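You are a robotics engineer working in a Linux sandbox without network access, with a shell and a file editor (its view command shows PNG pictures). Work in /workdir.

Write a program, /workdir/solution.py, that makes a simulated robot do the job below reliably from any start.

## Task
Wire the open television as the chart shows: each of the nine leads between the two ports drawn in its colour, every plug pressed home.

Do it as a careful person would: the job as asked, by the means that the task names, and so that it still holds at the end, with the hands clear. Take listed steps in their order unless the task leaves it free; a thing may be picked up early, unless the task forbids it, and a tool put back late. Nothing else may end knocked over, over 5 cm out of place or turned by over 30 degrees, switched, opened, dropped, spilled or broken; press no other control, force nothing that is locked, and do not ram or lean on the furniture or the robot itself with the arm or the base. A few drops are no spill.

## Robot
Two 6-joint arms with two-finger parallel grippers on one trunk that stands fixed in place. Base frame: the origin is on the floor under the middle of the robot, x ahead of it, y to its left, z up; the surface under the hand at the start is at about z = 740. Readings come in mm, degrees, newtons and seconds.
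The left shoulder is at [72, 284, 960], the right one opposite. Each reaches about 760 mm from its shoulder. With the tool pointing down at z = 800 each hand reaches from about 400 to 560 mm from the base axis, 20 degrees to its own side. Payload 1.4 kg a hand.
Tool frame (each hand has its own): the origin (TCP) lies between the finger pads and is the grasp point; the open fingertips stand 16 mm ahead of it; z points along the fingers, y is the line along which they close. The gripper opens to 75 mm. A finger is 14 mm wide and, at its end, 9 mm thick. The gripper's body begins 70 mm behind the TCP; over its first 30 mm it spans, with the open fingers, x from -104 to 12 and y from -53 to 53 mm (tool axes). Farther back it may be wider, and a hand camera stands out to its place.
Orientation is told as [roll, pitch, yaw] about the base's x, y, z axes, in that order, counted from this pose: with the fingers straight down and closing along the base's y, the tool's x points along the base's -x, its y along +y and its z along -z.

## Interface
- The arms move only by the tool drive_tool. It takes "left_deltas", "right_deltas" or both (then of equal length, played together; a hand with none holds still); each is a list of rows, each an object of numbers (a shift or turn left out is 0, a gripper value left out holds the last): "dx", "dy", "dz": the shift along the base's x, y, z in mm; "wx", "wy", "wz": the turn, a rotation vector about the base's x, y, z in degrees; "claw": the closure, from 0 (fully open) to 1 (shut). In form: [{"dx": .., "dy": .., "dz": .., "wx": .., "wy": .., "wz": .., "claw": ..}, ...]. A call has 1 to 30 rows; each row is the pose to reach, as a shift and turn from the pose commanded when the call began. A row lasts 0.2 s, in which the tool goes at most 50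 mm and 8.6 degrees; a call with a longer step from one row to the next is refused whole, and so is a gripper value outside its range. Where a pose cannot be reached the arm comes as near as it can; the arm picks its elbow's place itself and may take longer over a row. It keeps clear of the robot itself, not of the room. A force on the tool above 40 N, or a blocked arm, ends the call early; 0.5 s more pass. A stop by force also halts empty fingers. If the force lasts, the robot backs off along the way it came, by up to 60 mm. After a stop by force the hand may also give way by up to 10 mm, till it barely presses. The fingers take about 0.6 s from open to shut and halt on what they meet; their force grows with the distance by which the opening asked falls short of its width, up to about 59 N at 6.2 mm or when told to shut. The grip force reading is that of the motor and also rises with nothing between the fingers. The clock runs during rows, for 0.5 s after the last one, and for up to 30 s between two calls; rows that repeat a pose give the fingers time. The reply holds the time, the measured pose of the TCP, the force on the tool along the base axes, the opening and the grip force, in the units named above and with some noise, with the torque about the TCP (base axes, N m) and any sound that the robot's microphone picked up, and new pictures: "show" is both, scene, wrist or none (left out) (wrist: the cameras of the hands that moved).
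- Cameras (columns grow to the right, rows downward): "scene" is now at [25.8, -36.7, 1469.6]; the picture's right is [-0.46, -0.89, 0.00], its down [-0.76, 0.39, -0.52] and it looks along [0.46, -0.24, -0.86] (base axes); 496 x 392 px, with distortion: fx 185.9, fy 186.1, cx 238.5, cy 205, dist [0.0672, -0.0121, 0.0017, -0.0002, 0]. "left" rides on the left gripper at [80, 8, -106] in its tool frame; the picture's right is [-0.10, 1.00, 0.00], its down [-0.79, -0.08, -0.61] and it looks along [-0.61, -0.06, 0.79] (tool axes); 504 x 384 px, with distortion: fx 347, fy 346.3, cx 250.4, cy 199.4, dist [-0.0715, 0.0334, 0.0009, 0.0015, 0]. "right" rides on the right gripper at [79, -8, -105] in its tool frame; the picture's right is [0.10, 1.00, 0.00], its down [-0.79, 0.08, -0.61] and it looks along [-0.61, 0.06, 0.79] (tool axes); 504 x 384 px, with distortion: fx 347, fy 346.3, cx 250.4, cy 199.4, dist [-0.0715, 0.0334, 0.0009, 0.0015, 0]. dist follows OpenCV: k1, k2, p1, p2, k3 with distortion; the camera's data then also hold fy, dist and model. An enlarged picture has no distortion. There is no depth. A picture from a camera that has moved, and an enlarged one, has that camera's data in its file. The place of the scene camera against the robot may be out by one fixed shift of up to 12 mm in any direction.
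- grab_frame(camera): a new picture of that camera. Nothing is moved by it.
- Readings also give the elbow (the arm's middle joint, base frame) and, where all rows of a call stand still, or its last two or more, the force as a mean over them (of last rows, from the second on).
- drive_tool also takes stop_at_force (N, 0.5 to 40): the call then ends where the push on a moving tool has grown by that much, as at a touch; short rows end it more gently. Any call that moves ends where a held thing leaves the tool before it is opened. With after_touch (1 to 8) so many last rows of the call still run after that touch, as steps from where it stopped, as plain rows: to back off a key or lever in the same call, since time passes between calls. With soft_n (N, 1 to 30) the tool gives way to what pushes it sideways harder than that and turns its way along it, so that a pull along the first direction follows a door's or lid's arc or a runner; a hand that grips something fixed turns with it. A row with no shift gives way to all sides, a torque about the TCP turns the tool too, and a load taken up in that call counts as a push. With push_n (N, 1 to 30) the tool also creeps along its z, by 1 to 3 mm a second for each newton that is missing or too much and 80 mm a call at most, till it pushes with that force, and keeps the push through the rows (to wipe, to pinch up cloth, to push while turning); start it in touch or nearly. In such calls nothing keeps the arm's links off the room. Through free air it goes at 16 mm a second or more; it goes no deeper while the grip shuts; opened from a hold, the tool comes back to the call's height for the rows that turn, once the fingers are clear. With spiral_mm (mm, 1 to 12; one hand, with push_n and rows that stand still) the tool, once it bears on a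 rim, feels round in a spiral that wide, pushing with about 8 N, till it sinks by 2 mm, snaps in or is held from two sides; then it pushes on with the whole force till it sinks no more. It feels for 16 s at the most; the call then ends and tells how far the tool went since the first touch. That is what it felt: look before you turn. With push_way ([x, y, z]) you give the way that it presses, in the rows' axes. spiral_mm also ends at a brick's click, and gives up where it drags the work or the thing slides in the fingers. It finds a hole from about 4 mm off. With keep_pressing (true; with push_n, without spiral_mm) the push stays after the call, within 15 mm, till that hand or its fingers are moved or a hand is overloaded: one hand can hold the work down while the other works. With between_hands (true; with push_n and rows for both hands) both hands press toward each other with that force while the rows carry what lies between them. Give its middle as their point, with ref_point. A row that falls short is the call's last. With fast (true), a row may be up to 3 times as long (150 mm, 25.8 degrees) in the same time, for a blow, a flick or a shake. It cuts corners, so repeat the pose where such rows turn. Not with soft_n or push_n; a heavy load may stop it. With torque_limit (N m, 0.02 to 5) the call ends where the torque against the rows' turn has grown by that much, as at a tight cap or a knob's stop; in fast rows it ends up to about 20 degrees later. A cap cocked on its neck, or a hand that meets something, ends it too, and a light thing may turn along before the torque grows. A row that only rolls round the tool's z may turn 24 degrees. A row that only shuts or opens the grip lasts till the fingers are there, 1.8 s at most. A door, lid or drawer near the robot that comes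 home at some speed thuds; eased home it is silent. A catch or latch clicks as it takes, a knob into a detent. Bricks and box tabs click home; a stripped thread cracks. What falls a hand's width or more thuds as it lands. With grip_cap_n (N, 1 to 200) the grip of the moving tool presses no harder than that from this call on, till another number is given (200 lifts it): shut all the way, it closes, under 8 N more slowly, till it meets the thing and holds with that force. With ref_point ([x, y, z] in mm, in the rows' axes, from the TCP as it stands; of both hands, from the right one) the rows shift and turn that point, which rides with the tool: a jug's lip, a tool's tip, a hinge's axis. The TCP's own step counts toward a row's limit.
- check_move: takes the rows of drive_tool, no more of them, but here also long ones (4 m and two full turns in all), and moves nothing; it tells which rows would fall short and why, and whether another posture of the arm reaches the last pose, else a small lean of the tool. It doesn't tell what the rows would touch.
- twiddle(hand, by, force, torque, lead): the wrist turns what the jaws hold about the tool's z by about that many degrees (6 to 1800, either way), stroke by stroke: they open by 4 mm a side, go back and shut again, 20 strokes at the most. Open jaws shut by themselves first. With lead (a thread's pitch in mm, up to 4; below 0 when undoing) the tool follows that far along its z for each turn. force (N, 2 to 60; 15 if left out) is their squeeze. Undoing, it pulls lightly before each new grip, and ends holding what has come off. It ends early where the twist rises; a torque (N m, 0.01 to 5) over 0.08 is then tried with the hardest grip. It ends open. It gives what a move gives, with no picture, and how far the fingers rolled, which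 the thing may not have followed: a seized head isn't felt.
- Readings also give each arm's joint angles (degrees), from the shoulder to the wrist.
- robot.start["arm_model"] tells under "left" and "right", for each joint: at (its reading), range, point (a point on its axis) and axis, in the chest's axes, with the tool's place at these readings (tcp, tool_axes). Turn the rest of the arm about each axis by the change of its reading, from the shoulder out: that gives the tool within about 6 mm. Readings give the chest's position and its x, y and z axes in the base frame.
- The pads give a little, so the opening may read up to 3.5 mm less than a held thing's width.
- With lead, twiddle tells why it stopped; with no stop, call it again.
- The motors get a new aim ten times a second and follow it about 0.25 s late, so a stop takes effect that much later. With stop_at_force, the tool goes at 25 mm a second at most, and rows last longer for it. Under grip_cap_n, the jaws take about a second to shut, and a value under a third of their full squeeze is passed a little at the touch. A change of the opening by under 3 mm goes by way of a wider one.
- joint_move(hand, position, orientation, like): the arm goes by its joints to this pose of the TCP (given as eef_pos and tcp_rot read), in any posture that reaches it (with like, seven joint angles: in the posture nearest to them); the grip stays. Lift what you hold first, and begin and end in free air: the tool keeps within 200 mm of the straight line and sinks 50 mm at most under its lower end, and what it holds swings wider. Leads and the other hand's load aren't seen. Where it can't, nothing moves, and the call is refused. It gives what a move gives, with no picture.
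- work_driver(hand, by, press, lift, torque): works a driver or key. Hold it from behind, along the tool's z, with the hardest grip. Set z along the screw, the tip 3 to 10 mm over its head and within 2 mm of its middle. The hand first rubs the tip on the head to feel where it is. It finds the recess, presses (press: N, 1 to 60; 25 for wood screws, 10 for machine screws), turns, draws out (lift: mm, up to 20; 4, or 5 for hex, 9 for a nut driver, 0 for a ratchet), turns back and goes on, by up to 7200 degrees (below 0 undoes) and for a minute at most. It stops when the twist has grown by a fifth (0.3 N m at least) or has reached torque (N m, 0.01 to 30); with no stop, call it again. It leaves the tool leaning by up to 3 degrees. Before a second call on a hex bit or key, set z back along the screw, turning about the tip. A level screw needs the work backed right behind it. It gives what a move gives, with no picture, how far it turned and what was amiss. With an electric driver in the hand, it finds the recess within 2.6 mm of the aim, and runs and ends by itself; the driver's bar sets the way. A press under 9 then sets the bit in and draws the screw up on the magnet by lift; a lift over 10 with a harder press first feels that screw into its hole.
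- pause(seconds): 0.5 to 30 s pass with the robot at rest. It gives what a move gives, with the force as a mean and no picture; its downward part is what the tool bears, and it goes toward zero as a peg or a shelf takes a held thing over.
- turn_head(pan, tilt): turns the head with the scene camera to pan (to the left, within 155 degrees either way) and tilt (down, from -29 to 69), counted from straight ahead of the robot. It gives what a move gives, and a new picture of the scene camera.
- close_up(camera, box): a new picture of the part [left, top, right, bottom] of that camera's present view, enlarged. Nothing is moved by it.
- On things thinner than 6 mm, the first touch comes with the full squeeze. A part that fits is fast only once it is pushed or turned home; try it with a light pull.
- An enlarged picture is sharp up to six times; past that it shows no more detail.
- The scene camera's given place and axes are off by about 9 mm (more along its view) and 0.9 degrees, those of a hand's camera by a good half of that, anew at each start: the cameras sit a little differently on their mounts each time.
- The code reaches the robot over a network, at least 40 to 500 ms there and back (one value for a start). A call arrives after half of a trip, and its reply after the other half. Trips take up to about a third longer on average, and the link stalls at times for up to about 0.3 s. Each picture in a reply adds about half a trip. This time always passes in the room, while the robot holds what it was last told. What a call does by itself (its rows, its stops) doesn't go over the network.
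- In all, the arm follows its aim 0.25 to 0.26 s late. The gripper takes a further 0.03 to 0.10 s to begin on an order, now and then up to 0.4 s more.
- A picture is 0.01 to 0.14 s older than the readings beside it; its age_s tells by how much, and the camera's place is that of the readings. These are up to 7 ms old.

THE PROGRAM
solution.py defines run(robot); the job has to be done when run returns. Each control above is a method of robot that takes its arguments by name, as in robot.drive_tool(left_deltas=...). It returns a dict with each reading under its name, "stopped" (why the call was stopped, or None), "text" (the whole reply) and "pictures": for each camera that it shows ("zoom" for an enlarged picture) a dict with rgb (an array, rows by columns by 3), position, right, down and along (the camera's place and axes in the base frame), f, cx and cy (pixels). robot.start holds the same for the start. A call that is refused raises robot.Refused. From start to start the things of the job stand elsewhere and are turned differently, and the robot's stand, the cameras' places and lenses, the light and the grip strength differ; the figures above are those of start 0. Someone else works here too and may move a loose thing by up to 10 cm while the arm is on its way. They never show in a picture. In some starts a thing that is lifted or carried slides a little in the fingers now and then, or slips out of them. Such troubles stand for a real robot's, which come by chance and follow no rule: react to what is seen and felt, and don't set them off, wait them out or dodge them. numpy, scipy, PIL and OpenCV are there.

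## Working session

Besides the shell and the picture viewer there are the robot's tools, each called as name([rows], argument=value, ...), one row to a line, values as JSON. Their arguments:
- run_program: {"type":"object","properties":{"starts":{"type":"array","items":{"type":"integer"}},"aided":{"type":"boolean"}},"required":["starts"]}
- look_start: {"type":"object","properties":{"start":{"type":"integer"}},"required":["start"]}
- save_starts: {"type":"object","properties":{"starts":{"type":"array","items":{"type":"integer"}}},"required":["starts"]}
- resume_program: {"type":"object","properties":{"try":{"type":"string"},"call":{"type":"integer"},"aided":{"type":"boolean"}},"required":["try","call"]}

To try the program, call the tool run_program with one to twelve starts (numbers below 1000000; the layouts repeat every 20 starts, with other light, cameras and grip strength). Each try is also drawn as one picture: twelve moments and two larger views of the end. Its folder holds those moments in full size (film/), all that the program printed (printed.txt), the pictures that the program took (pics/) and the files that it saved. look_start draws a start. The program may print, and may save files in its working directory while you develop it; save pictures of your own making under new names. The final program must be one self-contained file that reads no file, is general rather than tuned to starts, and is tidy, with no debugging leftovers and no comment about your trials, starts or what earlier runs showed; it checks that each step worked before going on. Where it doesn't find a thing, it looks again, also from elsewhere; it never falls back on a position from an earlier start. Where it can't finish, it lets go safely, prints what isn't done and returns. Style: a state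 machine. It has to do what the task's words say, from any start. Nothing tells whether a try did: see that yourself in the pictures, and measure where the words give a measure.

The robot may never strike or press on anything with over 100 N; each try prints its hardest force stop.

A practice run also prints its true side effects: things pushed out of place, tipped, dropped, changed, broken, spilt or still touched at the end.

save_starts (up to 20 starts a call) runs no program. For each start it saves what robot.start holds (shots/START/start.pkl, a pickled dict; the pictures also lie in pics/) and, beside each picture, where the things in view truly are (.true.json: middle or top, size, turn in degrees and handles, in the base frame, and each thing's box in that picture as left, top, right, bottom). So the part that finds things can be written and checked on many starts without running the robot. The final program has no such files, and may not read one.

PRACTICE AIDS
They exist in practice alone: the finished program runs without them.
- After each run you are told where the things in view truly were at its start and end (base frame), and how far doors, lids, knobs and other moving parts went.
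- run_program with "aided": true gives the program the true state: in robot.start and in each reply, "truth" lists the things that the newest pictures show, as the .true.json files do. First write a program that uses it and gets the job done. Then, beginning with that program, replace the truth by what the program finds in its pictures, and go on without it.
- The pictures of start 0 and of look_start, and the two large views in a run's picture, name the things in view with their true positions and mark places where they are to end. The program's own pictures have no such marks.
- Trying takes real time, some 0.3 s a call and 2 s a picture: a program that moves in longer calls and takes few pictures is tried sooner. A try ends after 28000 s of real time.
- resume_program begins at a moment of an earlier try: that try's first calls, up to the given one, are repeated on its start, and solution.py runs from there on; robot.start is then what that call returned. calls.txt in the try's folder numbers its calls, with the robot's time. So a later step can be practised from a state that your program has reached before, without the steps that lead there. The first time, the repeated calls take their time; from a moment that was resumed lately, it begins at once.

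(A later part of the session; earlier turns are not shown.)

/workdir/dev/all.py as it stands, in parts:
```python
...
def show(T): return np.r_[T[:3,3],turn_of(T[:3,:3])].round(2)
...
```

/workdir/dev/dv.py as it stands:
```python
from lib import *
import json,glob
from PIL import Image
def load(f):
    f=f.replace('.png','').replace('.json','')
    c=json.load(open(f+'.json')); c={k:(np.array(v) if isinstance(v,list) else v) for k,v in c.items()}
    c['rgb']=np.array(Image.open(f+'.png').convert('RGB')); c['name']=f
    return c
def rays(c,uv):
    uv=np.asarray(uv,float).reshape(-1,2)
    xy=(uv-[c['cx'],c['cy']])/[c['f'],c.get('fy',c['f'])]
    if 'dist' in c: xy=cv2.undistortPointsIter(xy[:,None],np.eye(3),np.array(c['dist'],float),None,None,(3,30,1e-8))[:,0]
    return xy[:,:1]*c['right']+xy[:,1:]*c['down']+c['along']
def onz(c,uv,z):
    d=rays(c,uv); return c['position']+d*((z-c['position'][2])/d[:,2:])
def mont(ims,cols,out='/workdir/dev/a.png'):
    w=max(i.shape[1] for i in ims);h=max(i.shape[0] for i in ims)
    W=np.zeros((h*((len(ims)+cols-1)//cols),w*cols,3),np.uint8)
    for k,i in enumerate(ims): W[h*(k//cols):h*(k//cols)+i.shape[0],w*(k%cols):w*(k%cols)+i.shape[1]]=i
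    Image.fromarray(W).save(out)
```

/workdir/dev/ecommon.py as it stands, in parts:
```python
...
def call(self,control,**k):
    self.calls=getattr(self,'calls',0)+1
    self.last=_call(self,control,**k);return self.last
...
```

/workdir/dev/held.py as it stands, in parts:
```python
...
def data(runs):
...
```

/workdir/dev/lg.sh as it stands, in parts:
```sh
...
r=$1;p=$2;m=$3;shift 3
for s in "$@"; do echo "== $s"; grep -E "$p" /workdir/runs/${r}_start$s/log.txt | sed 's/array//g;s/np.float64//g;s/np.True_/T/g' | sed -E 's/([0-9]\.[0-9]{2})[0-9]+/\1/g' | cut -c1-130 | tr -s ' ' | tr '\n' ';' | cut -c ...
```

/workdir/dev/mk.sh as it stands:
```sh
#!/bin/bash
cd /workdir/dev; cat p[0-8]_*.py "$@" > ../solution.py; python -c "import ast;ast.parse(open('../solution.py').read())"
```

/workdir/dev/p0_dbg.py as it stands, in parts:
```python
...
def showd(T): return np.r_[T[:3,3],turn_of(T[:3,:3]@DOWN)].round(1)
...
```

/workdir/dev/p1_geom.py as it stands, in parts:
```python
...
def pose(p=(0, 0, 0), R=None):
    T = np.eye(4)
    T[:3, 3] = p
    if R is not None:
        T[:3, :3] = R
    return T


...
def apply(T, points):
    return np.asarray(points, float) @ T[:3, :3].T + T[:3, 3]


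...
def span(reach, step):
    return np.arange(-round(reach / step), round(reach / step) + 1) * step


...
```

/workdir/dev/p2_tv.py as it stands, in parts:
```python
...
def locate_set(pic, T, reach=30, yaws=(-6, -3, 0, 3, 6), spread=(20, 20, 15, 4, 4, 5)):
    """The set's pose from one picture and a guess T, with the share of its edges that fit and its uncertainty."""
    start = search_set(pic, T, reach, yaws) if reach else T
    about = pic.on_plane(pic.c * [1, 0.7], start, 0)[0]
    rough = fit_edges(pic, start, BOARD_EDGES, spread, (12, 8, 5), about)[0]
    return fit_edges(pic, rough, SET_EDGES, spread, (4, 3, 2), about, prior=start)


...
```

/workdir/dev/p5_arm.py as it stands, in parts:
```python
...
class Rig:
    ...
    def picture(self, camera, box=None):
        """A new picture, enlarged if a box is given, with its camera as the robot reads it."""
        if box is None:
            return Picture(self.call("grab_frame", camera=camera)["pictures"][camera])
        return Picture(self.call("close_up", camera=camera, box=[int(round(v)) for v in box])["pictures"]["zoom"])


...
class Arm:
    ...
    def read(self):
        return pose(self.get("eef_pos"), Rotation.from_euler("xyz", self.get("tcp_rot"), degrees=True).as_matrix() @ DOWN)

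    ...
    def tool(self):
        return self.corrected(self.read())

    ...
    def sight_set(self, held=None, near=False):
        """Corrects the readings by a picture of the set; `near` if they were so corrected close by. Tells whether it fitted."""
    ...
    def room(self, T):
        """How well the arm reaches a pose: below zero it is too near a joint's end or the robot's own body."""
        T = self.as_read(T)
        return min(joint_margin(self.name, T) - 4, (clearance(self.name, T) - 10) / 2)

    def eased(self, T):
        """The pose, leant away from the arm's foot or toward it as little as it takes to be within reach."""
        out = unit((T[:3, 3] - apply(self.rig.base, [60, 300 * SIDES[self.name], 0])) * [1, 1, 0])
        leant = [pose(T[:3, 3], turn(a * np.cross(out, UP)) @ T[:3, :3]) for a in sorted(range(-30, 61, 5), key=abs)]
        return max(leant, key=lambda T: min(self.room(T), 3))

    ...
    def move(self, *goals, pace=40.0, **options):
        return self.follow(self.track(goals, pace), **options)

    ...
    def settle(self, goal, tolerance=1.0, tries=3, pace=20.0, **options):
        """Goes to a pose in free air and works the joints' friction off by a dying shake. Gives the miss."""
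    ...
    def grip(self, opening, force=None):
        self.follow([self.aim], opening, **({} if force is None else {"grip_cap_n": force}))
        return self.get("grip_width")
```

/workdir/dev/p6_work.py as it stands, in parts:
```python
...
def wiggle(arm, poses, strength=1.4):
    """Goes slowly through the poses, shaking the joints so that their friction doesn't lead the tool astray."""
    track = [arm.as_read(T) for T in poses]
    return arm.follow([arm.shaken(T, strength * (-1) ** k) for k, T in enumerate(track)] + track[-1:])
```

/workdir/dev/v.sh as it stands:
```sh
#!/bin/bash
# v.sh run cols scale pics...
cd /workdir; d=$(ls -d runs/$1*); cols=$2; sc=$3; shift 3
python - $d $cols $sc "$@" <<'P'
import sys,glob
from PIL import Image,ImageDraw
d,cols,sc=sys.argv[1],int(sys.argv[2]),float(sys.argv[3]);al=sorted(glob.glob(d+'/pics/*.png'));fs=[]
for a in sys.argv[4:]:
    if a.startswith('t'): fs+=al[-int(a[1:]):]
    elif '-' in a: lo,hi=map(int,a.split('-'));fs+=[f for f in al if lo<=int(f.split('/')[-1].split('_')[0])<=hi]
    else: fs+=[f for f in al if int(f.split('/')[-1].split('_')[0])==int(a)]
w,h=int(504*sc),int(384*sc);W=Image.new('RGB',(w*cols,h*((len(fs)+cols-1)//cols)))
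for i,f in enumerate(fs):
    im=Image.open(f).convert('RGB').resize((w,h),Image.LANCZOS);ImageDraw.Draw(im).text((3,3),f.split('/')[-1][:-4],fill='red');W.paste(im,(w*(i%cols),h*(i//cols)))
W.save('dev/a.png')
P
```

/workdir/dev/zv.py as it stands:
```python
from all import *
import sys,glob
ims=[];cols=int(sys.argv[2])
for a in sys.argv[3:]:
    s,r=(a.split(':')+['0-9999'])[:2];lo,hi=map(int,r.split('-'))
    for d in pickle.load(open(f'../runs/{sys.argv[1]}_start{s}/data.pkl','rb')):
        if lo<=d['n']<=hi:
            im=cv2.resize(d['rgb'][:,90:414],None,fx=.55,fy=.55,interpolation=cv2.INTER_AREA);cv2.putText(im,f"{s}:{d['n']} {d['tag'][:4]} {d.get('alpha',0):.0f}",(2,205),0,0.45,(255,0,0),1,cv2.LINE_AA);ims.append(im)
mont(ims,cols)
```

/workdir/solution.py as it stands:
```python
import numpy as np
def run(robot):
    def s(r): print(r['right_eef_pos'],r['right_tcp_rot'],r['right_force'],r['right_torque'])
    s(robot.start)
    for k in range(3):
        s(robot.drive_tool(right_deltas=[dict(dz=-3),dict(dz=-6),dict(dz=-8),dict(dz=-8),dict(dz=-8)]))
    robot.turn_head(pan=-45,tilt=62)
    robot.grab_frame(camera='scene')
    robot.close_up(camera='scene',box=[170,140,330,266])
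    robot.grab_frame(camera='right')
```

View /workdir/start0/pics/000_scene.png

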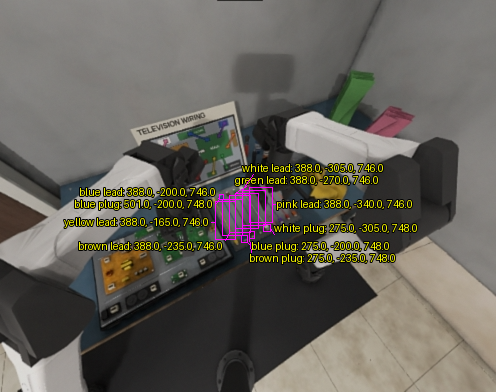

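```bash
cd /workdir/dev; ./v.sh 031_start2 2 1.3 22-25; cp a.png b.png; ./v.sh 028_start0 2 1.4 5-8
```

```text
(no output)
```

View /workdir/dev/b.png

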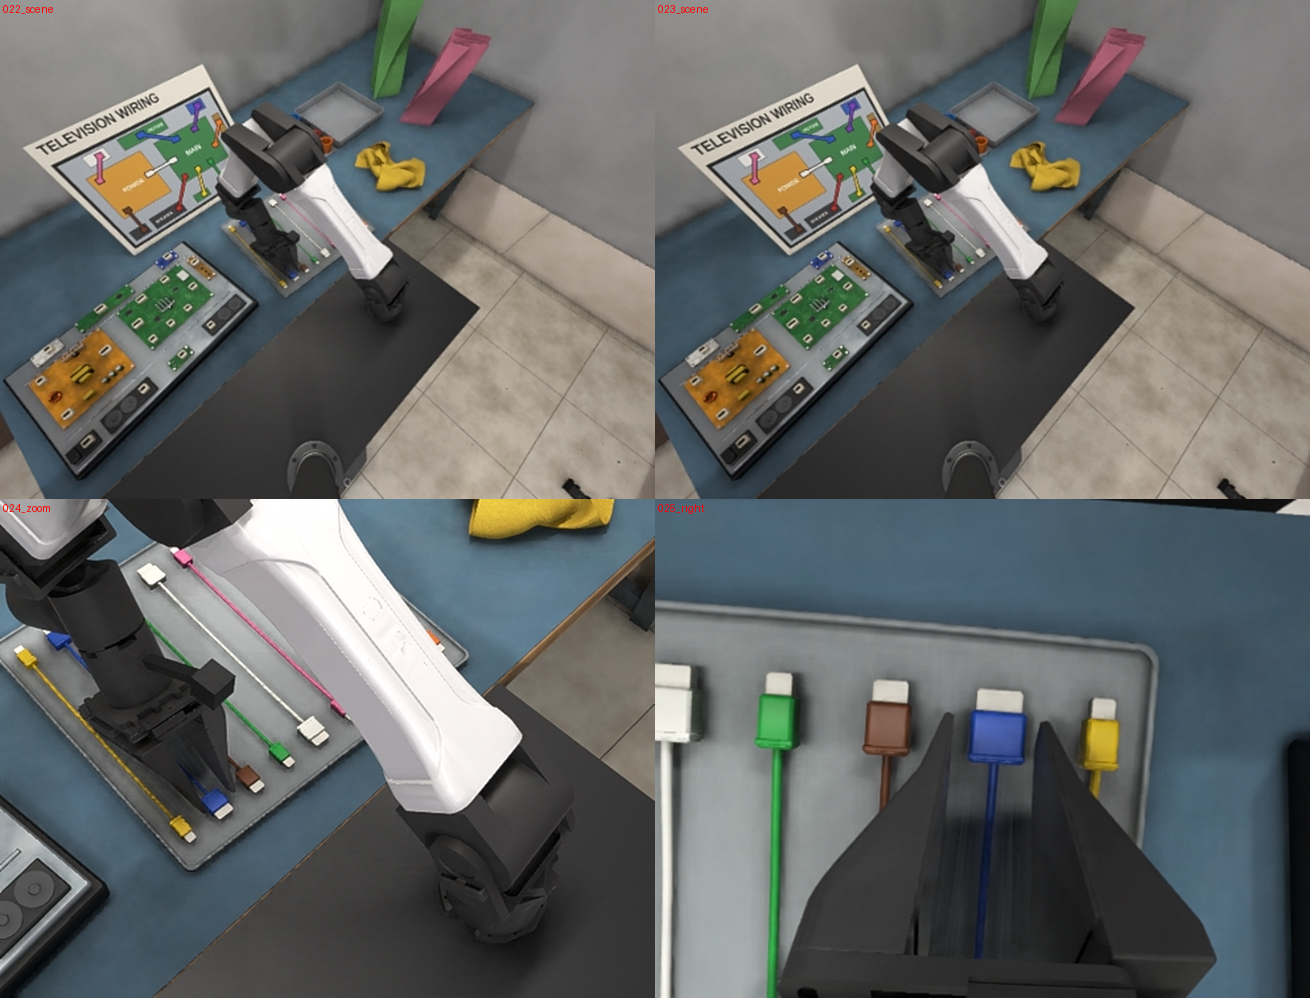

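View /workdir/dev/a.png

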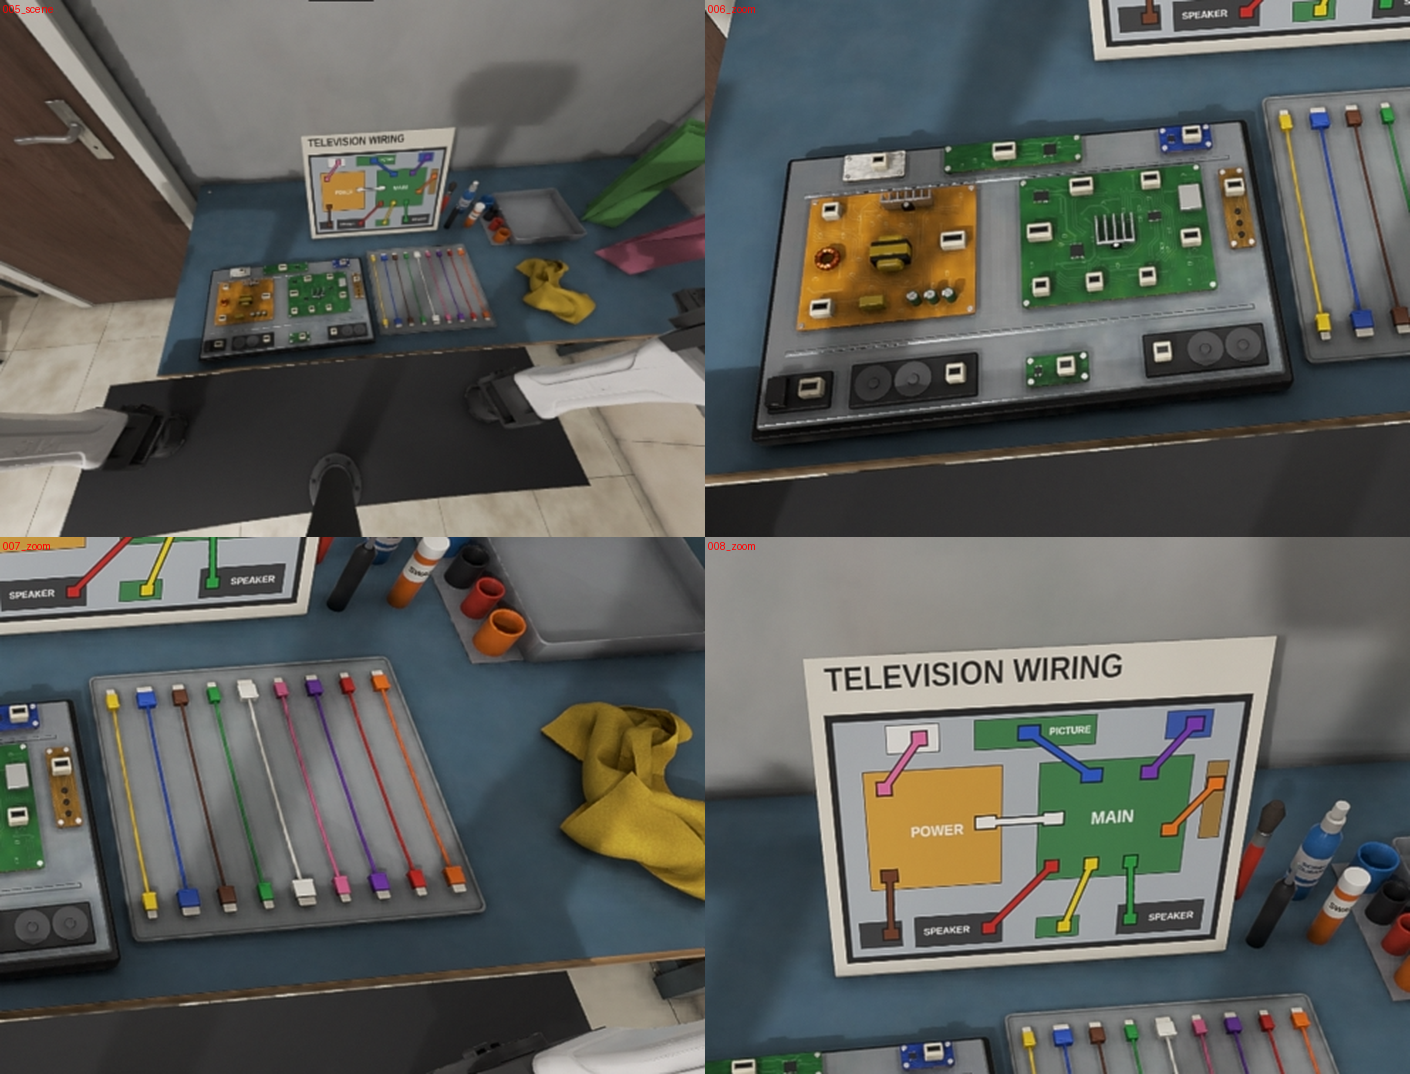

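```bash
cd /workdir/dev; cat all.py; cat > e23.py <<'E'
def press(arm,G,over=10):
    arm.move(pose([0,0,25])@G);arm.sight_set();arm.settle(pose([0,0,14])@G,1.5,2);arm.sight_set(near=True)
    wiggle(arm,[pose([0,0,z])@G for z in np.r_[np.linspace(12,-over,10),-over,-over]],1.0)
    F=arm.get('force');arm.sight_set(near=True);T=arm.tool()
    arm.move(pose([0,0,30])@G)
    return T,F
def run(robot):
    rig=Rig(robot);L,R=rig.arms['left'],rig.arms['right']
    R.move(pose([100,-600,1000],DOWN))
    L.move(pose([300,250,1000],DOWN),pose([100,580,1000],DOWN))
    rig.call('turn_head',pan=-5,tilt=62);pic=rig.picture('scene')
    T,share,d=locate_set(pic,pose([270,-20,788]),reach=120,yaws=span(12,3),spread=(20,20,4,1,1,5));log('set',show(T),share);rig.base=inv(T)
    R.move(R.eased(pose([60,60,130],DOWN)),opening=8);R.sight_set()
    for x,lean in ((36,0),(36,15),(36,25),(36,32),(36,38),(36,-15),(140,-25),(140,-35),(140,-45),(140,-50)):
        G=pose([x,136,-15],ry(lean)@DOWN);G=G@pose([7.3*np.sign(lean),0,-16])
        if R.room(G)<0: log('OUT',x,lean,R.room(G));continue
        T,F=press(R,G)
        print('lean',lean,showd(T),'tip heights',(apply(T,TIP_CORNERS)[:,2]+15).round(1),'palm',round(apply(T,[-104,0,-70])[2]+15,1),'F',F)
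    R.grip(0,200)
    for lean in (0,30):
      for dy in (7,10,13,17):
        G=pose([-4,80+6.5+dy,-11.5],ry(lean)@DOWN)@pose([0,0,-16])@pose([0,0,0])
        G=pose([0,0,-11.5-apply(G,TIP_CORNERS)[:,2].min()])@G
        if R.room(G)<0: log('OUT',dy,lean,R.room(G));continue
        T,F=press(R,G,5)
        print('side',lean,dy,showd(T),'tip',apply(T,[0,0,16])-[-4,86.5,0],'low',apply(T,TIP_CORNERS)[:,2].min().round(1),'F',F)
E
./mk.sh ecommon.py etools.py e23.py
```

```text
import glob,os
for _f in sorted(glob.glob(os.path.dirname(os.path.abspath(__file__))+'/p[0-8]_*.py')): exec(compile(open(_f).read(),_f,'exec'))
from dv import load,mont,pickle,rpy2R,json
np.set_printoptions(precision=2,suppress=True,linewidth=170)
def show(T): return np.r_[T[:3,3],turn_of(T[:3,:3])].round(2)
def dots(pic,P,k=1,col=(255,0,0),im=None):
    im=cv2.resize(pic.rgb,None,fx=k,fy=k,interpolation=cv2.INTER_CUBIC) if im is None else im
    for u in pic.project(P): cv2.circle(im,tuple(((u+.5)*k*16-8).astype(int)),12,col,-1,cv2.LINE_AA,4)
    return im
```

run_program(starts=[0,2], aided=true)

```text
start 0: the program ran to its end; ended at 115 s after 79 calls; force stops 0; side effects: none; picture: runs/032_start0/film.png
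truly, at the start (base frame, mm): yellow lead middle [388.0, -165.0, 746.0]; yellow plug middle [275.0, -165.0, 748.0], turned -90.0 degrees; yellow plug middle [501.0, -165.0, 748.0], turned -90.0 degrees; blue lead middle [388.0, -200.0, 746.0]; blue plug middle [275.0, -200.0, 748.0], turned -90.0 degrees; blue plug middle [501.0, -200.0, 748.0], turned -90.0 degrees; brown lead middle [388.0, -235.0, 746.0]; brown plug middle [275.0, -235.0, 748.0], turned -90.0 degrees; brown plug middle [501.0, -235.0, 748.0], turned -90.0 degrees; green lead middle [388.0, -270.0, 746.0]; green plug middle [275.0, -270.0, 748.0], turned -90.0 degrees; green plug middle [501.0, -270.0, 748.0], turned -90.0 degrees; white lead middle [388.0, -305.0, 746.0]; white plug middle [275.0, -305.0, 748.0], turned -90.0 degrees; white plug middle [501.0, -305.0, 748.0], turned -90.0 degrees; pink lead middle [388.0, -340.0, 746.0]
truly, at the end (base frame, mm): yellow lead middle [388.0, -165.0, 746.0]; yellow plug middle [275.0, -165.0, 748.0], turned -90.0 degrees; yellow plug middle [501.0, -165.0, 748.0], turned -90.0 degrees; blue lead middle [388.0, -200.0, 746.0]; blue plug middle [275.0, -200.0, 748.0], turned -90.0 degrees; brown lead middle [388.0, -235.0, 746.0]; brown plug middle [275.0, -235.0, 748.0], turned -90.0 degrees; green lead middle [388.0, -270.0, 746.0]; green plug middle [275.0, -270.0, 748.0], turned -90.0 degrees; white lead middle [388.0, -305.0, 746.0]; white plug middle [275.0, -305.0, 748.0], turned -90.0 degrees; white plug middle [501.0, -305.0, 748.0], turned -90.0 degrees; pink lead middle [388.0, -340.0, 746.0]; pink plug middle [501.0, -340.0, 748.0], turned -90.0 degrees; purple lead middle [388.0, -375.0, 746.0]; purple plug middle [501.0, -375.0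, 748.0], turned -90.0 degrees
lean 0 [ 35.9 138.   -1.9   0.5  -0.3   0.2] tip heights [-2.8 -2.9] palm 83.6 F [2.  4.5 2. ]
lean -15 [ 39.3 137.8  -1.1   0.6 -15.1   0.2] tip heights [ 0.4 -3.4] palm 108.6 F [1.  3.7 1.2]
lean -25 [139.6 138.5  -0.9   0.4 -25.3   0.1] tip heights [ 2.8 -3.5] palm 121.8 F [0.  0.3 1.8]
lean -35 [138.4 138.3  -1.4   0.1 -35.4  -0.1] tip heights [ 4.8 -3.7] palm 130.8 F [-1.7 -3.   1.6]
lean -45 [134.5 137.5  -2.6   0.4 -45.5  -0.1] tip heights [ 6.4 -4. ] palm 135.6 F [-0.7 -3.   0.5]
lean -50 [135.5 138.9  -3.3   0.6 -50.6  -0.4] tip heights [ 7.2 -4.1] palm 136.5 F [-0.2  2.5  1.4]
side 0 7 [-4.8 93.6 15.5  0.4  0.1 -0. ] tip [-0.8  7.2 -0.5] low -0.5 F [-2.  -5.2  6.8]
side 0 10 [-4.2 96.1  5.1  0.2 -0.1  0.2] tip [ -0.2   9.6 -10.9] low -10.9 F [-1.  -2.1  2.2]
side 0 13 [ -3.8 100.1   5.1   0.5  -0.1   0.2] tip [  0.2  13.8 -10.9] low -10.9 F [-1.5 -1.5  3.5]
side 0 17 [ -4.8 105.1   5.6  -0.8  -0.1  -0.8] tip [ -0.8  18.4 -10.4] low -10.4 F [2.8 4.9 2.4]

start 2: the program ran to its end; ended at 120 s after 80 calls; force stops 0; side effects: none; picture: runs/032_start2/film.png
truly, at the start (base frame, mm): yellow lead middle [391.0, -218.0, 746.0]; yellow plug middle [278.0, -211.0, 748.0], turned -94.0 degrees; yellow plug middle [504.0, -226.0, 748.0], turned -94.0 degrees; blue lead middle [389.0, -253.0, 746.0]; blue plug middle [276.0, -246.0, 748.0], turned -94.0 degrees; blue plug middle [501.0, -261.0, 748.0], turned -94.0 degrees; brown lead middle [386.0, -288.0, 746.0]; brown plug middle [274.0, -280.0, 748.0], turned -94.0 degrees; brown plug middle [499.0, -296.0, 748.0], turned -94.0 degrees; green lead middle [384.0, -323.0, 746.0]; green plug middle [271.0, -315.0, 748.0], turned -94.0 degrees;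 green plug middle [497.0, -331.0, 748.0], turned -94.0 degrees; white lead middle [382.0, -358.0, 746.0]; white plug middle [269.0, -350.0, 748.0], turned -94.0 degrees; white plug middle [494.0, -366.0, 748.0], turned -94.0 degrees; pink lead middle [379.0, -393.0, 746.0]
truly, at the end (base frame, mm): yellow lead middle [391.0, -218.0, 746.0]; yellow plug middle [278.0, -211.0, 748.0], turned -94.0 degrees; yellow plug middle [504.0, -226.0, 748.0], turned -94.0 degrees; blue lead middle [389.0, -253.0, 746.0]; blue plug middle [276.0, -246.0, 748.0], turned -94.0 degrees; blue plug middle [501.0, -261.0, 748.0], turned -94.0 degrees; brown lead middle [386.0, -288.0, 746.0]; brown plug middle [499.0, -296.0, 748.0], turned -94.0 degrees; green lead middle [384.0, -323.0, 746.0]; green plug middle [497.0, -331.0, 748.0], turned -94.0 degrees; white lead middle [382.0, -358.0, 746.0]; white plug middle [494.0, -366.0, 748.0], turned -94.0 degrees; pink lead middle [379.0, -393.0, 746.0]; pink plug middle [266.0, -385.0, 748.0], turned -94.0 degrees; pink plug middle [492.0, -400.0, 748.0], turned -94.0 degrees; purple lead middle [377.0, -428.0, 746.0]
lean 0 [ 35.3 137.4  -2.    0.4  -0.    0.1] tip heights [-3. -3.] palm 83.0 F [-0.3  1.1  2. ]
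lean -15 [ 38.7 137.6  -0.4   0.5 -15.1   0.4] tip heights [ 1.1 -2.7] palm 109.3 F [1.  1.5 4.2]
lean -25 [141.4 137.   -1.    0.5 -25.4   0.2] tip heights [ 2.7 -3.5] palm 121.9 F [-0.7 -0.3  2.7]
lean -35 [137.7 138.6  -1.3   0.5 -35.5   0.3] tip heights [ 4.9 -3.6] palm 131.1 F [-2.9 -4.3  2.6]
lean -45 [136.9 138.2  -1.9   0.6 -45.7  -0.3] tip heights [ 7.2 -3.3] palm 136.4 F [2.  1.1 0.9]
lean -50 [134.7 138.8  -1.8   0.6 -50.8  -0.2] tip heights [ 8.8 -2.5] palm 138.1 F [0.9 2.2 0.3]
side 0 7 [-2.5 93.5 15.7  0.5  0.1  0.1] tip [ 1.5  7.1 -0.3] low -0.3 F [ 0.3 -1.4  3.8]
side 0 10 [-3.2 97.5  5.4  0.4 -0.1  0.2] tip [  0.8  11.1 -10.6] low -10.6 F [1.6 2.5 1.9]
side 0 13 [-4.5 99.9  5.5  0.3 -0.   0.3] tip [ -0.5  13.5 -10.5] low -10.5 F [1.3 1.8 2. ]
side 0 17 [ -3.9 104.2   6.    0.2  -0.    0.2] tip [  0.1  17.7 -10. ] low -10.0 F [ 0.2 -0.5  2. ]
```

```bash
cd /workdir/dev; grep OUT ../runs/032_start0/log.txt; python - <<'E'
s=open('e23.py').read()
s=s.replace("((36,0),(36,15),(36,25),(36,32),(36,38),(36,-15),(140,-25),(140,-35),(140,-45),(140,-50))","((36,0),(36,10),(36,18),(36,24),(36,28),(36,32),(36,36))").replace("pose([x,136,-15]","pose([x-6,-77,-18]").replace("apply(T,TIP_CORNERS)[:,2]+15","apply(T,TIP_CORNERS)[:,2]+18").replace("[2]+15,1)","[2]+18,1)")
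s=s.replace("for lean in (0,30):","for lean in (30,):").replace("G=pose([-4,80+6.5+dy,-11.5]","G=pose([-2,6.5+dy,-18]").replace("-11.5-apply","-18-apply").replace("[-4,86.5,0]","[0,6.5,0]").replace("(7,10,13,17)","(10,13,17,21)").replace("pose([60,60,130]","pose([60,0,130]")
open('e23.py','w').write(s)
E
./mk.sh ecommon.py etools.py e23.py; grep -h RESULT ../runs/030_start*/log.txt | sed 's/array//g;s/np.float64//g' | cut -c1-220
```

```text
OUT 36 15 -94.0
OUT 36 25 -94.0
OUT 36 32 -94.0
OUT 36 38 -94.0
OUT 7 30 -3.8582540945511568
OUT 10 30 -4.991775529258462
OUT 13 30 -6.276849369953453
OUT 17 30 -8.364814832619274
RESULT blue False D 130 phi 85 meant [179.3 187.5 -11.5] [(([182.,  25., -12.]), -26.0, 36), (([264., 206., -28.]), -54.0, 87)]
RESULT yellow False D 130 phi -20 meant [192.2   7.5 -15. ] [(([95., 40., -6.]), -89.0, 15), (([283.,  27., -49.]), -91.0, 47)]
RESULT green False D 130 phi 35 meant [106.5  74.6 -11.5] [(([  42., -266.,  -50.]), -89.0, 90)]
RESULT brown False D 130 phi 215 meant [  -2.5 -110.6  -44. ] [(([  13., -131.,  -49.]), 1.0, 47), (([130., -40.,  -6.]), -91.0, 45)]
RESULT blue False D 150 phi 85 meant [181.1 207.4 -11.5] [(([301.,   0., -42.]), 25.0, 29), (([208., 191., -21.]), 21.0, 81)]
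RESULT yellow False D 150 phi -20 meant [211.  -45.3 -11.5] [(([76.,  1., -5.]), -91.0, 3), (([249., -27., -43.]), -98.0, 42)]
RESULT green False D 150 phi 25 meant [131.9 143.4 -15. ] [(([-30.,  74., -19.]), -73.0, 41), (([176., 136., -21.]), -69.0, 88)]
RESULT brown False D 150 phi 215 meant [ -18.9 -122.   -44. ] [(([ -67., -122.,  -47.]), -39.0, 59), (([117., -38.,  -9.]), -90.0, 53)]
RESULT blue False D 170 phi 85 meant [182.8 227.4 -11.5] [(([169.,  38.,   8.]), -72.0, 53), (([271., 195., -31.]), -4.0, 90)]
RESULT yellow False D 170 phi -20 meant [229.7  -6.1 -15. ] [(([75., 59., 19.]), -87.0, 31), (([265.,  11., -29.]), -107.0, 51)]
RESULT green False D 170 phi 35 meant [139.3  97.5 -11.5] [(([-6., 10., 14.]), -82.0, 31), (([188.,  82.,   2.]), -65.0, 57)]
RESULT brown False D 170 phi 215 meant [ -35.3 -133.5  -44. ] [(([-49., -96., -34.]), -57.0, 50), (([107., -30.,  18.]), -89.0, 13)]
RESULT blue False D 150 phi 85 meant [181.1 207.4 -11.5] [(([159.,  61.,  11.]), -85.0, 11), (([214., 184.,  -1.]), 65.0, 90)]
RESULT yellow False D 150 phi -20 meant [211.  -45.3 -11.5] [(([71., 14.,  3.]), -91.0, 25), (([185., -17.,  -5.]), -98.0, 2)]
RESULT green False D 150 phi 25 meant [131.9 143.4 -15. ] [(([ 6., 70., -5.]), -93.0, 52), (([180., 153., -10.]), -22.0, 84)]
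RESULT brown False D 150 phi 215 meant [ -18.9 -122.   -44. ] [(([ -74., -135.,  -38.]), -28.0, 65), (([ 99., -33.,   8.]), -77.0, 54)]
RESULT blue False D 170 phi 85 meant [182.8 227.4 -11.5] [(([167.,  62.,  17.]), -90.0, 6), (([211., 225.,   3.]), 14.0, 90)]
RESULT yellow False D 170 phi -20 meant [229.7  -6.1 -15. ] [(([  -2., -195.,  -36.]), -89.0, 90)]
RESULT green False D 170 phi 35 meant [139.3  97.5 -11.5] [(([-21.,   4.,   2.]), -57.0, 41), (([147., 137.,  -4.]), -47.0, 66)]
RESULT brown False D 170 phi 215 meant [ -35.3 -133.5  -44. ] [(([-81., -65., -48.]), -90.0, 51), (([100., -33.,  15.]), -91.0, 14)]
RESULT blue False D 130 phi 85 meant [179.3 187.5 -11.5] [(([152.,  51.,  26.]), -104.0, 90), (([261., 213., -23.]), -92.0, 87)]
RESULT yellow False D 130 phi -20 meant [192.2   7.5 -15. ] [(([49., 58., 22.]), -91.0, 64), (([257.,  18., -26.]), -102.0, 53)]
RESULT green False D 130 phi 35 meant [106.5  74.6 -11.5] [(([-15.,  -3.,  25.]), -139.0, 90), (([102.,  85.,  12.]), -117.0, 90)]
```

run_program(starts=[2], aided=true)

```text
start 2: the program ran to its end; ended at 131 s after 89 calls; force stops 0; side effects: none; picture: runs/033_start2/film.png
truly, at the start (base frame, mm): yellow lead middle [391.0, -218.0, 746.0]; yellow plug middle [278.0, -211.0, 748.0], turned -94.0 degrees; yellow plug middle [504.0, -226.0, 748.0], turned -94.0 degrees; blue lead middle [389.0, -253.0, 746.0]; blue plug middle [276.0, -246.0, 748.0], turned -94.0 degrees; blue plug middle [501.0, -261.0, 748.0], turned -94.0 degrees; brown lead middle [386.0, -288.0, 746.0]; brown plug middle [274.0, -280.0, 748.0], turned -94.0 degrees; brown plug middle [499.0, -296.0, 748.0], turned -94.0 degrees; green lead middle [384.0, -323.0, 746.0]; green plug middle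 [271.0, -315.0, 748.0], turned -94.0 degrees; green plug middle [497.0, -331.0, 748.0], turned -94.0 degrees; white lead middle [382.0, -358.0, 746.0]; white plug middle [269.0, -350.0, 748.0], turned -94.0 degrees; white plug middle [494.0, -366.0, 748.0], turned -94.0 degrees; pink lead middle [379.0, -393.0, 746.0]
truly, at the end (base frame, mm): yellow lead middle [391.0, -218.0, 746.0]; yellow plug middle [278.0, -211.0, 748.0], turned -94.0 degrees; yellow plug middle [504.0, -226.0, 748.0], turned -94.0 degrees; blue lead middle [389.0, -253.0, 746.0]; blue plug middle [276.0, -246.0, 748.0], turned -94.0 degrees; blue plug middle [501.0, -261.0, 748.0], turned -94.0 degrees; brown lead middle [386.0, -288.0, 746.0]; brown plug middle [499.0, -296.0, 748.0], turned -94.0 degrees; green lead middle [384.0, -323.0, 746.0]; green plug middle [497.0, -331.0, 748.0], turned -94.0 degrees; white lead middle [382.0, -358.0, 746.0]; white plug middle [494.0, -366.0, 748.0], turned -94.0 degrees; pink lead middle [379.0, -393.0, 746.0]; pink plug middle [266.0, -385.0, 748.0], turned -94.0 degrees; pink plug middle [492.0, -400.0, 748.0], turned -94.0 degrees; purple lead middle [377.0, -428.0, 746.0]
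lean 0 [ 31.9 -76.4  -3.4   0.6  -0.1   0.1] tip heights [-1.4 -1.4] palm 84.7 F [-1.3 -0.8  2.2]
lean 10 [ 26.5 -77.3   3.4   1.1  10.5  -0. ] tip heights [4.3 7. ] palm 71.3 F [ 0.5 -0.5  5.9]
lean 18 [ 28.1 -76.9   5.1   0.1  18.2  -0.1] tip heights [ 5.6 10.1] palm 57.1 F [ 0.3 -0.3  6. ]
lean 24 [ 31.1 -77.3   3.2   0.9  24.5  -0. ] tip heights [3.6 9.6] palm 41.8 F [0.9 0.  4.5]
lean 28 [ 32.4 -76.8   2.9   0.3  28.2   0.1] tip heights [ 3.3 10.2] palm 33.4 F [ 0.4 -0.7  4.3]
lean 32 [ 32.1 -78.1   6.6   0.3  32.    0.1] tip heights [ 7.2 14.9] palm 28.9 F [4.3 1.2 4.9]
lean 36 [ 36.4 -74.1  11.3   0.6  35.1  -0.3] tip heights [12.  20.4] palm 26.6 F [-14.3  -5.3  12.8]
side 30 10 [ 7.5 16.   6.1  0.5 30.4 -0.2] tip [-0.6  9.7 -7.7] low -11.4 F [-1.1 -0.8  3.7]
side 30 13 [ 5.2 20.   6.   0.4 30.4 -0.2] tip [-2.9 13.6 -7.8] low -11.5 F [5.2 2.6 3.2]
side 30 17 [ 5.7 23.7  7.6 -0.6 31.9 -0.5] tip [-2.7 17.1 -6. ] low -9.8 F [3.8 1.9 1.6]
side 30 21 [ 6.2 27.4  3.3  0.5 30.6  0.1] tip [ -2.   21.  -10.5] low -14.2 F [2.9 1.2 3.8]
```

```bash
cd /workdir/dev; python - <<'E'
s=open('e23.py').read()
i=s.index("    for x,lean in")
s=s[:i]+'''    R.grip(0,200)
    for d in (-26,-21,-17,-14,-11,-8.5,8.5,11):
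        G=pose([70+np.sign(d)*6.5+d,6,-11.5+16],DOWN)
        T,F=press(R,G,8)
        print('d',d,showd(T),'edge in tool',apply(inv(T),[70+np.sign(d)*6.5,6,0]).round(1),'low',apply(T,TIP_CORNERS)[:,2].min().round(1),'F',F)
    for lean in (0,15,25,30,-20):
        G=pose([0,0,0],ry(lean)@DOWN)@pose([7.3*np.sign(lean),0,-16]);G=pose([75,-35,-11.5])@G
        if R.room(G)<0: print('OUT',lean,R.room(G));continue
        T,F=press(R,G,8)
        print('board lean',lean,showd(T),'tip heights',(apply(T,TIP_CORNERS)[:,2]+11.5).round(1),'palm',apply(T,[-104,0,-70]).round(1),'F',F)
'''
open('e24.py','w').write(s)
E
./mk.sh ecommon.py etools.py e24.py
```

```text
(no output)
```

run_program(starts=[2])

```text
start 2: the program ran to its end; ended at 125 s after 87 calls; force stops 0; side effects: none; picture: runs/034_start2/film.png
truly, at the start (base frame, mm): yellow lead middle [391.0, -218.0, 746.0]; yellow plug middle [278.0, -211.0, 748.0], turned -94.0 degrees; yellow plug middle [504.0, -226.0, 748.0], turned -94.0 degrees; blue lead middle [389.0, -253.0, 746.0]; blue plug middle [276.0, -246.0, 748.0], turned -94.0 degrees; blue plug middle [501.0, -261.0, 748.0], turned -94.0 degrees; brown lead middle [386.0, -288.0, 746.0]; brown plug middle [274.0, -280.0, 748.0], turned -94.0 degrees; brown plug middle [499.0, -296.0, 748.0], turned -94.0 degrees; green lead middle [384.0, -323.0, 746.0]; green plug middle [271.0, -315.0, 748.0], turned -94.0 degrees; green plug middle [497.0, -331.0, 748.0], turned -94.0 degrees; white lead middle [382.0, -358.0, 746.0]; white plug middle [269.0, -350.0, 748.0], turned -94.0 degrees; white plug middle [494.0, -366.0, 748.0], turned -94.0 degrees; pink lead middle [379.0, -393.0, 746.0]
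truly, at the end (base frame, mm): yellow lead middle [391.0, -218.0, 746.0]; yellow plug middle [278.0, -211.0, 748.0], turned -94.0 degrees; yellow plug middle [504.0, -226.0, 748.0], turned -94.0 degrees; blue lead middle [389.0, -253.0, 746.0]; blue plug middle [276.0, -246.0, 748.0], turned -94.0 degrees; blue plug middle [501.0, -261.0, 748.0], turned -94.0 degrees; brown lead middle [386.0, -288.0, 746.0]; brown plug middle [274.0, -280.0, 748.0], turned -94.0 degrees; brown plug middle [499.0, -296.0, 748.0], turned -94.0 degrees; green lead middle [384.0, -323.0, 746.0]; green plug middle [271.0, -315.0, 748.0], turned -94.0 degrees; green plug middle [497.0, -331.0, 748.0], turned -94.0 degrees; white lead middle [382.0, -358.0, 746.0]; white plug middle [269.0, -350.0, 748.0], turned -94.0 degrees; white plug middle [494.0, -366.0, 748.0], turned -94.0 degrees; pink plug middle [492.0, -400.0, 748.0], turned -94.0 degrees
d -26 [37.2  6.7  3.3 -0.1  0.  -0. ] edge in tool [-26.3  -0.6   3.3] low -12.7 F [1.3 1.1 3.7]
d -21 [45.1  6.4  3.6 -0.1 -0.2 -0.3] edge in tool [-18.3  -0.3   3.6] low -12.4 F [1.9 2.4 2.9]
d -17 [45.7  6.6  3.6  0.  -0.1 -0.1] edge in tool [-17.8  -0.5   3.6] low -12.4 F [-1.6 -1.2  3.2]
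d -14 [50.8  5.7  5.   0.2  0.2 -0.1] edge in tool [-12.7   0.3   5. ] low -11.0 F [-1.  -1.5  2.9]
d -11 [54.   6.4  5.1  0.1 -0.5 -0.1] edge in tool [-9.5 -0.4  5.2] low -11.0 F [-0.5 -1.3  2.5]
d -8.5 [54.6  5.7  4.9  0.1  0.1  0.3] edge in tool [-8.9  0.2  4.8] low -11.2 F [0.1 1.  3.1]
d 8.5 [84.9  6.8  4.9  0.  -0.2  0.1] edge in tool [ 8.4 -0.8  4.9] low -11.1 F [1.6 1.8 0.6]
d 11 [89.2  6.9  5.2  0.3 -0.2  0. ] edge in tool [12.7 -1.   5.1] low -10.8 F [3.  2.1 2.6]
board lean 0 [ 76.3 -33.8   5.3   0.2  -0.3   0.1] tip heights [0.9 0.8] palm [179.9 -33.9  76. ] F [-0.1 -0.1  2.1]
board lean 15 [ 73.5 -35.8  11.9   0.5  14.9  -0.2] tip heights [6.  9.8] palm [192.1 -36.5  52.7] F [2.8 1.1 5.2]
OUT 25 -0.2222135748281744
OUT 30 -15.83406819359935
board lean -20 [ 76.  -34.6   6.7   0.2 -20.1   0.1] tip heights [5.7 0.6] palm [149.5 -34.6 108.2] F [ 0.1 -0.9  4.8]
```

```bash
cd /workdir/dev; python zv.py 030 9 0 3 9; python - <<'E'
import pickle,glob
for f in sorted(glob.glob('../runs/0*/data.pkl')): print(f.split('/')[2],len(pickle.load(open(f,'rb'))),end='; ')
E
```

```text
019_start0 19; 020_start11 38; 021_start11 38; 022_start11 200; 023_start11 241; 024_start11 30; 025_start0 36; 027_start0 2; 028_start0 9; 028_start11 9; 028_start13 6; 028_start14 6; 028_start17 9; 028_start2 9; 028_start3 9; 028_start4 7; 028_start5 6; 028_start7 6; 028_start9 7; 029_start0 7; 029_start11 13; 029_start12 3; 029_start13 11; 029_start2 5; 029_start3 13; 029_start4 13; 029_start5 13; 029_start7 13; 029_start9 9; 030_start0 26; 030_start11 26; 030_start12 27; 030_start2 25; 030_start3 26; 030_start9 20; 
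```

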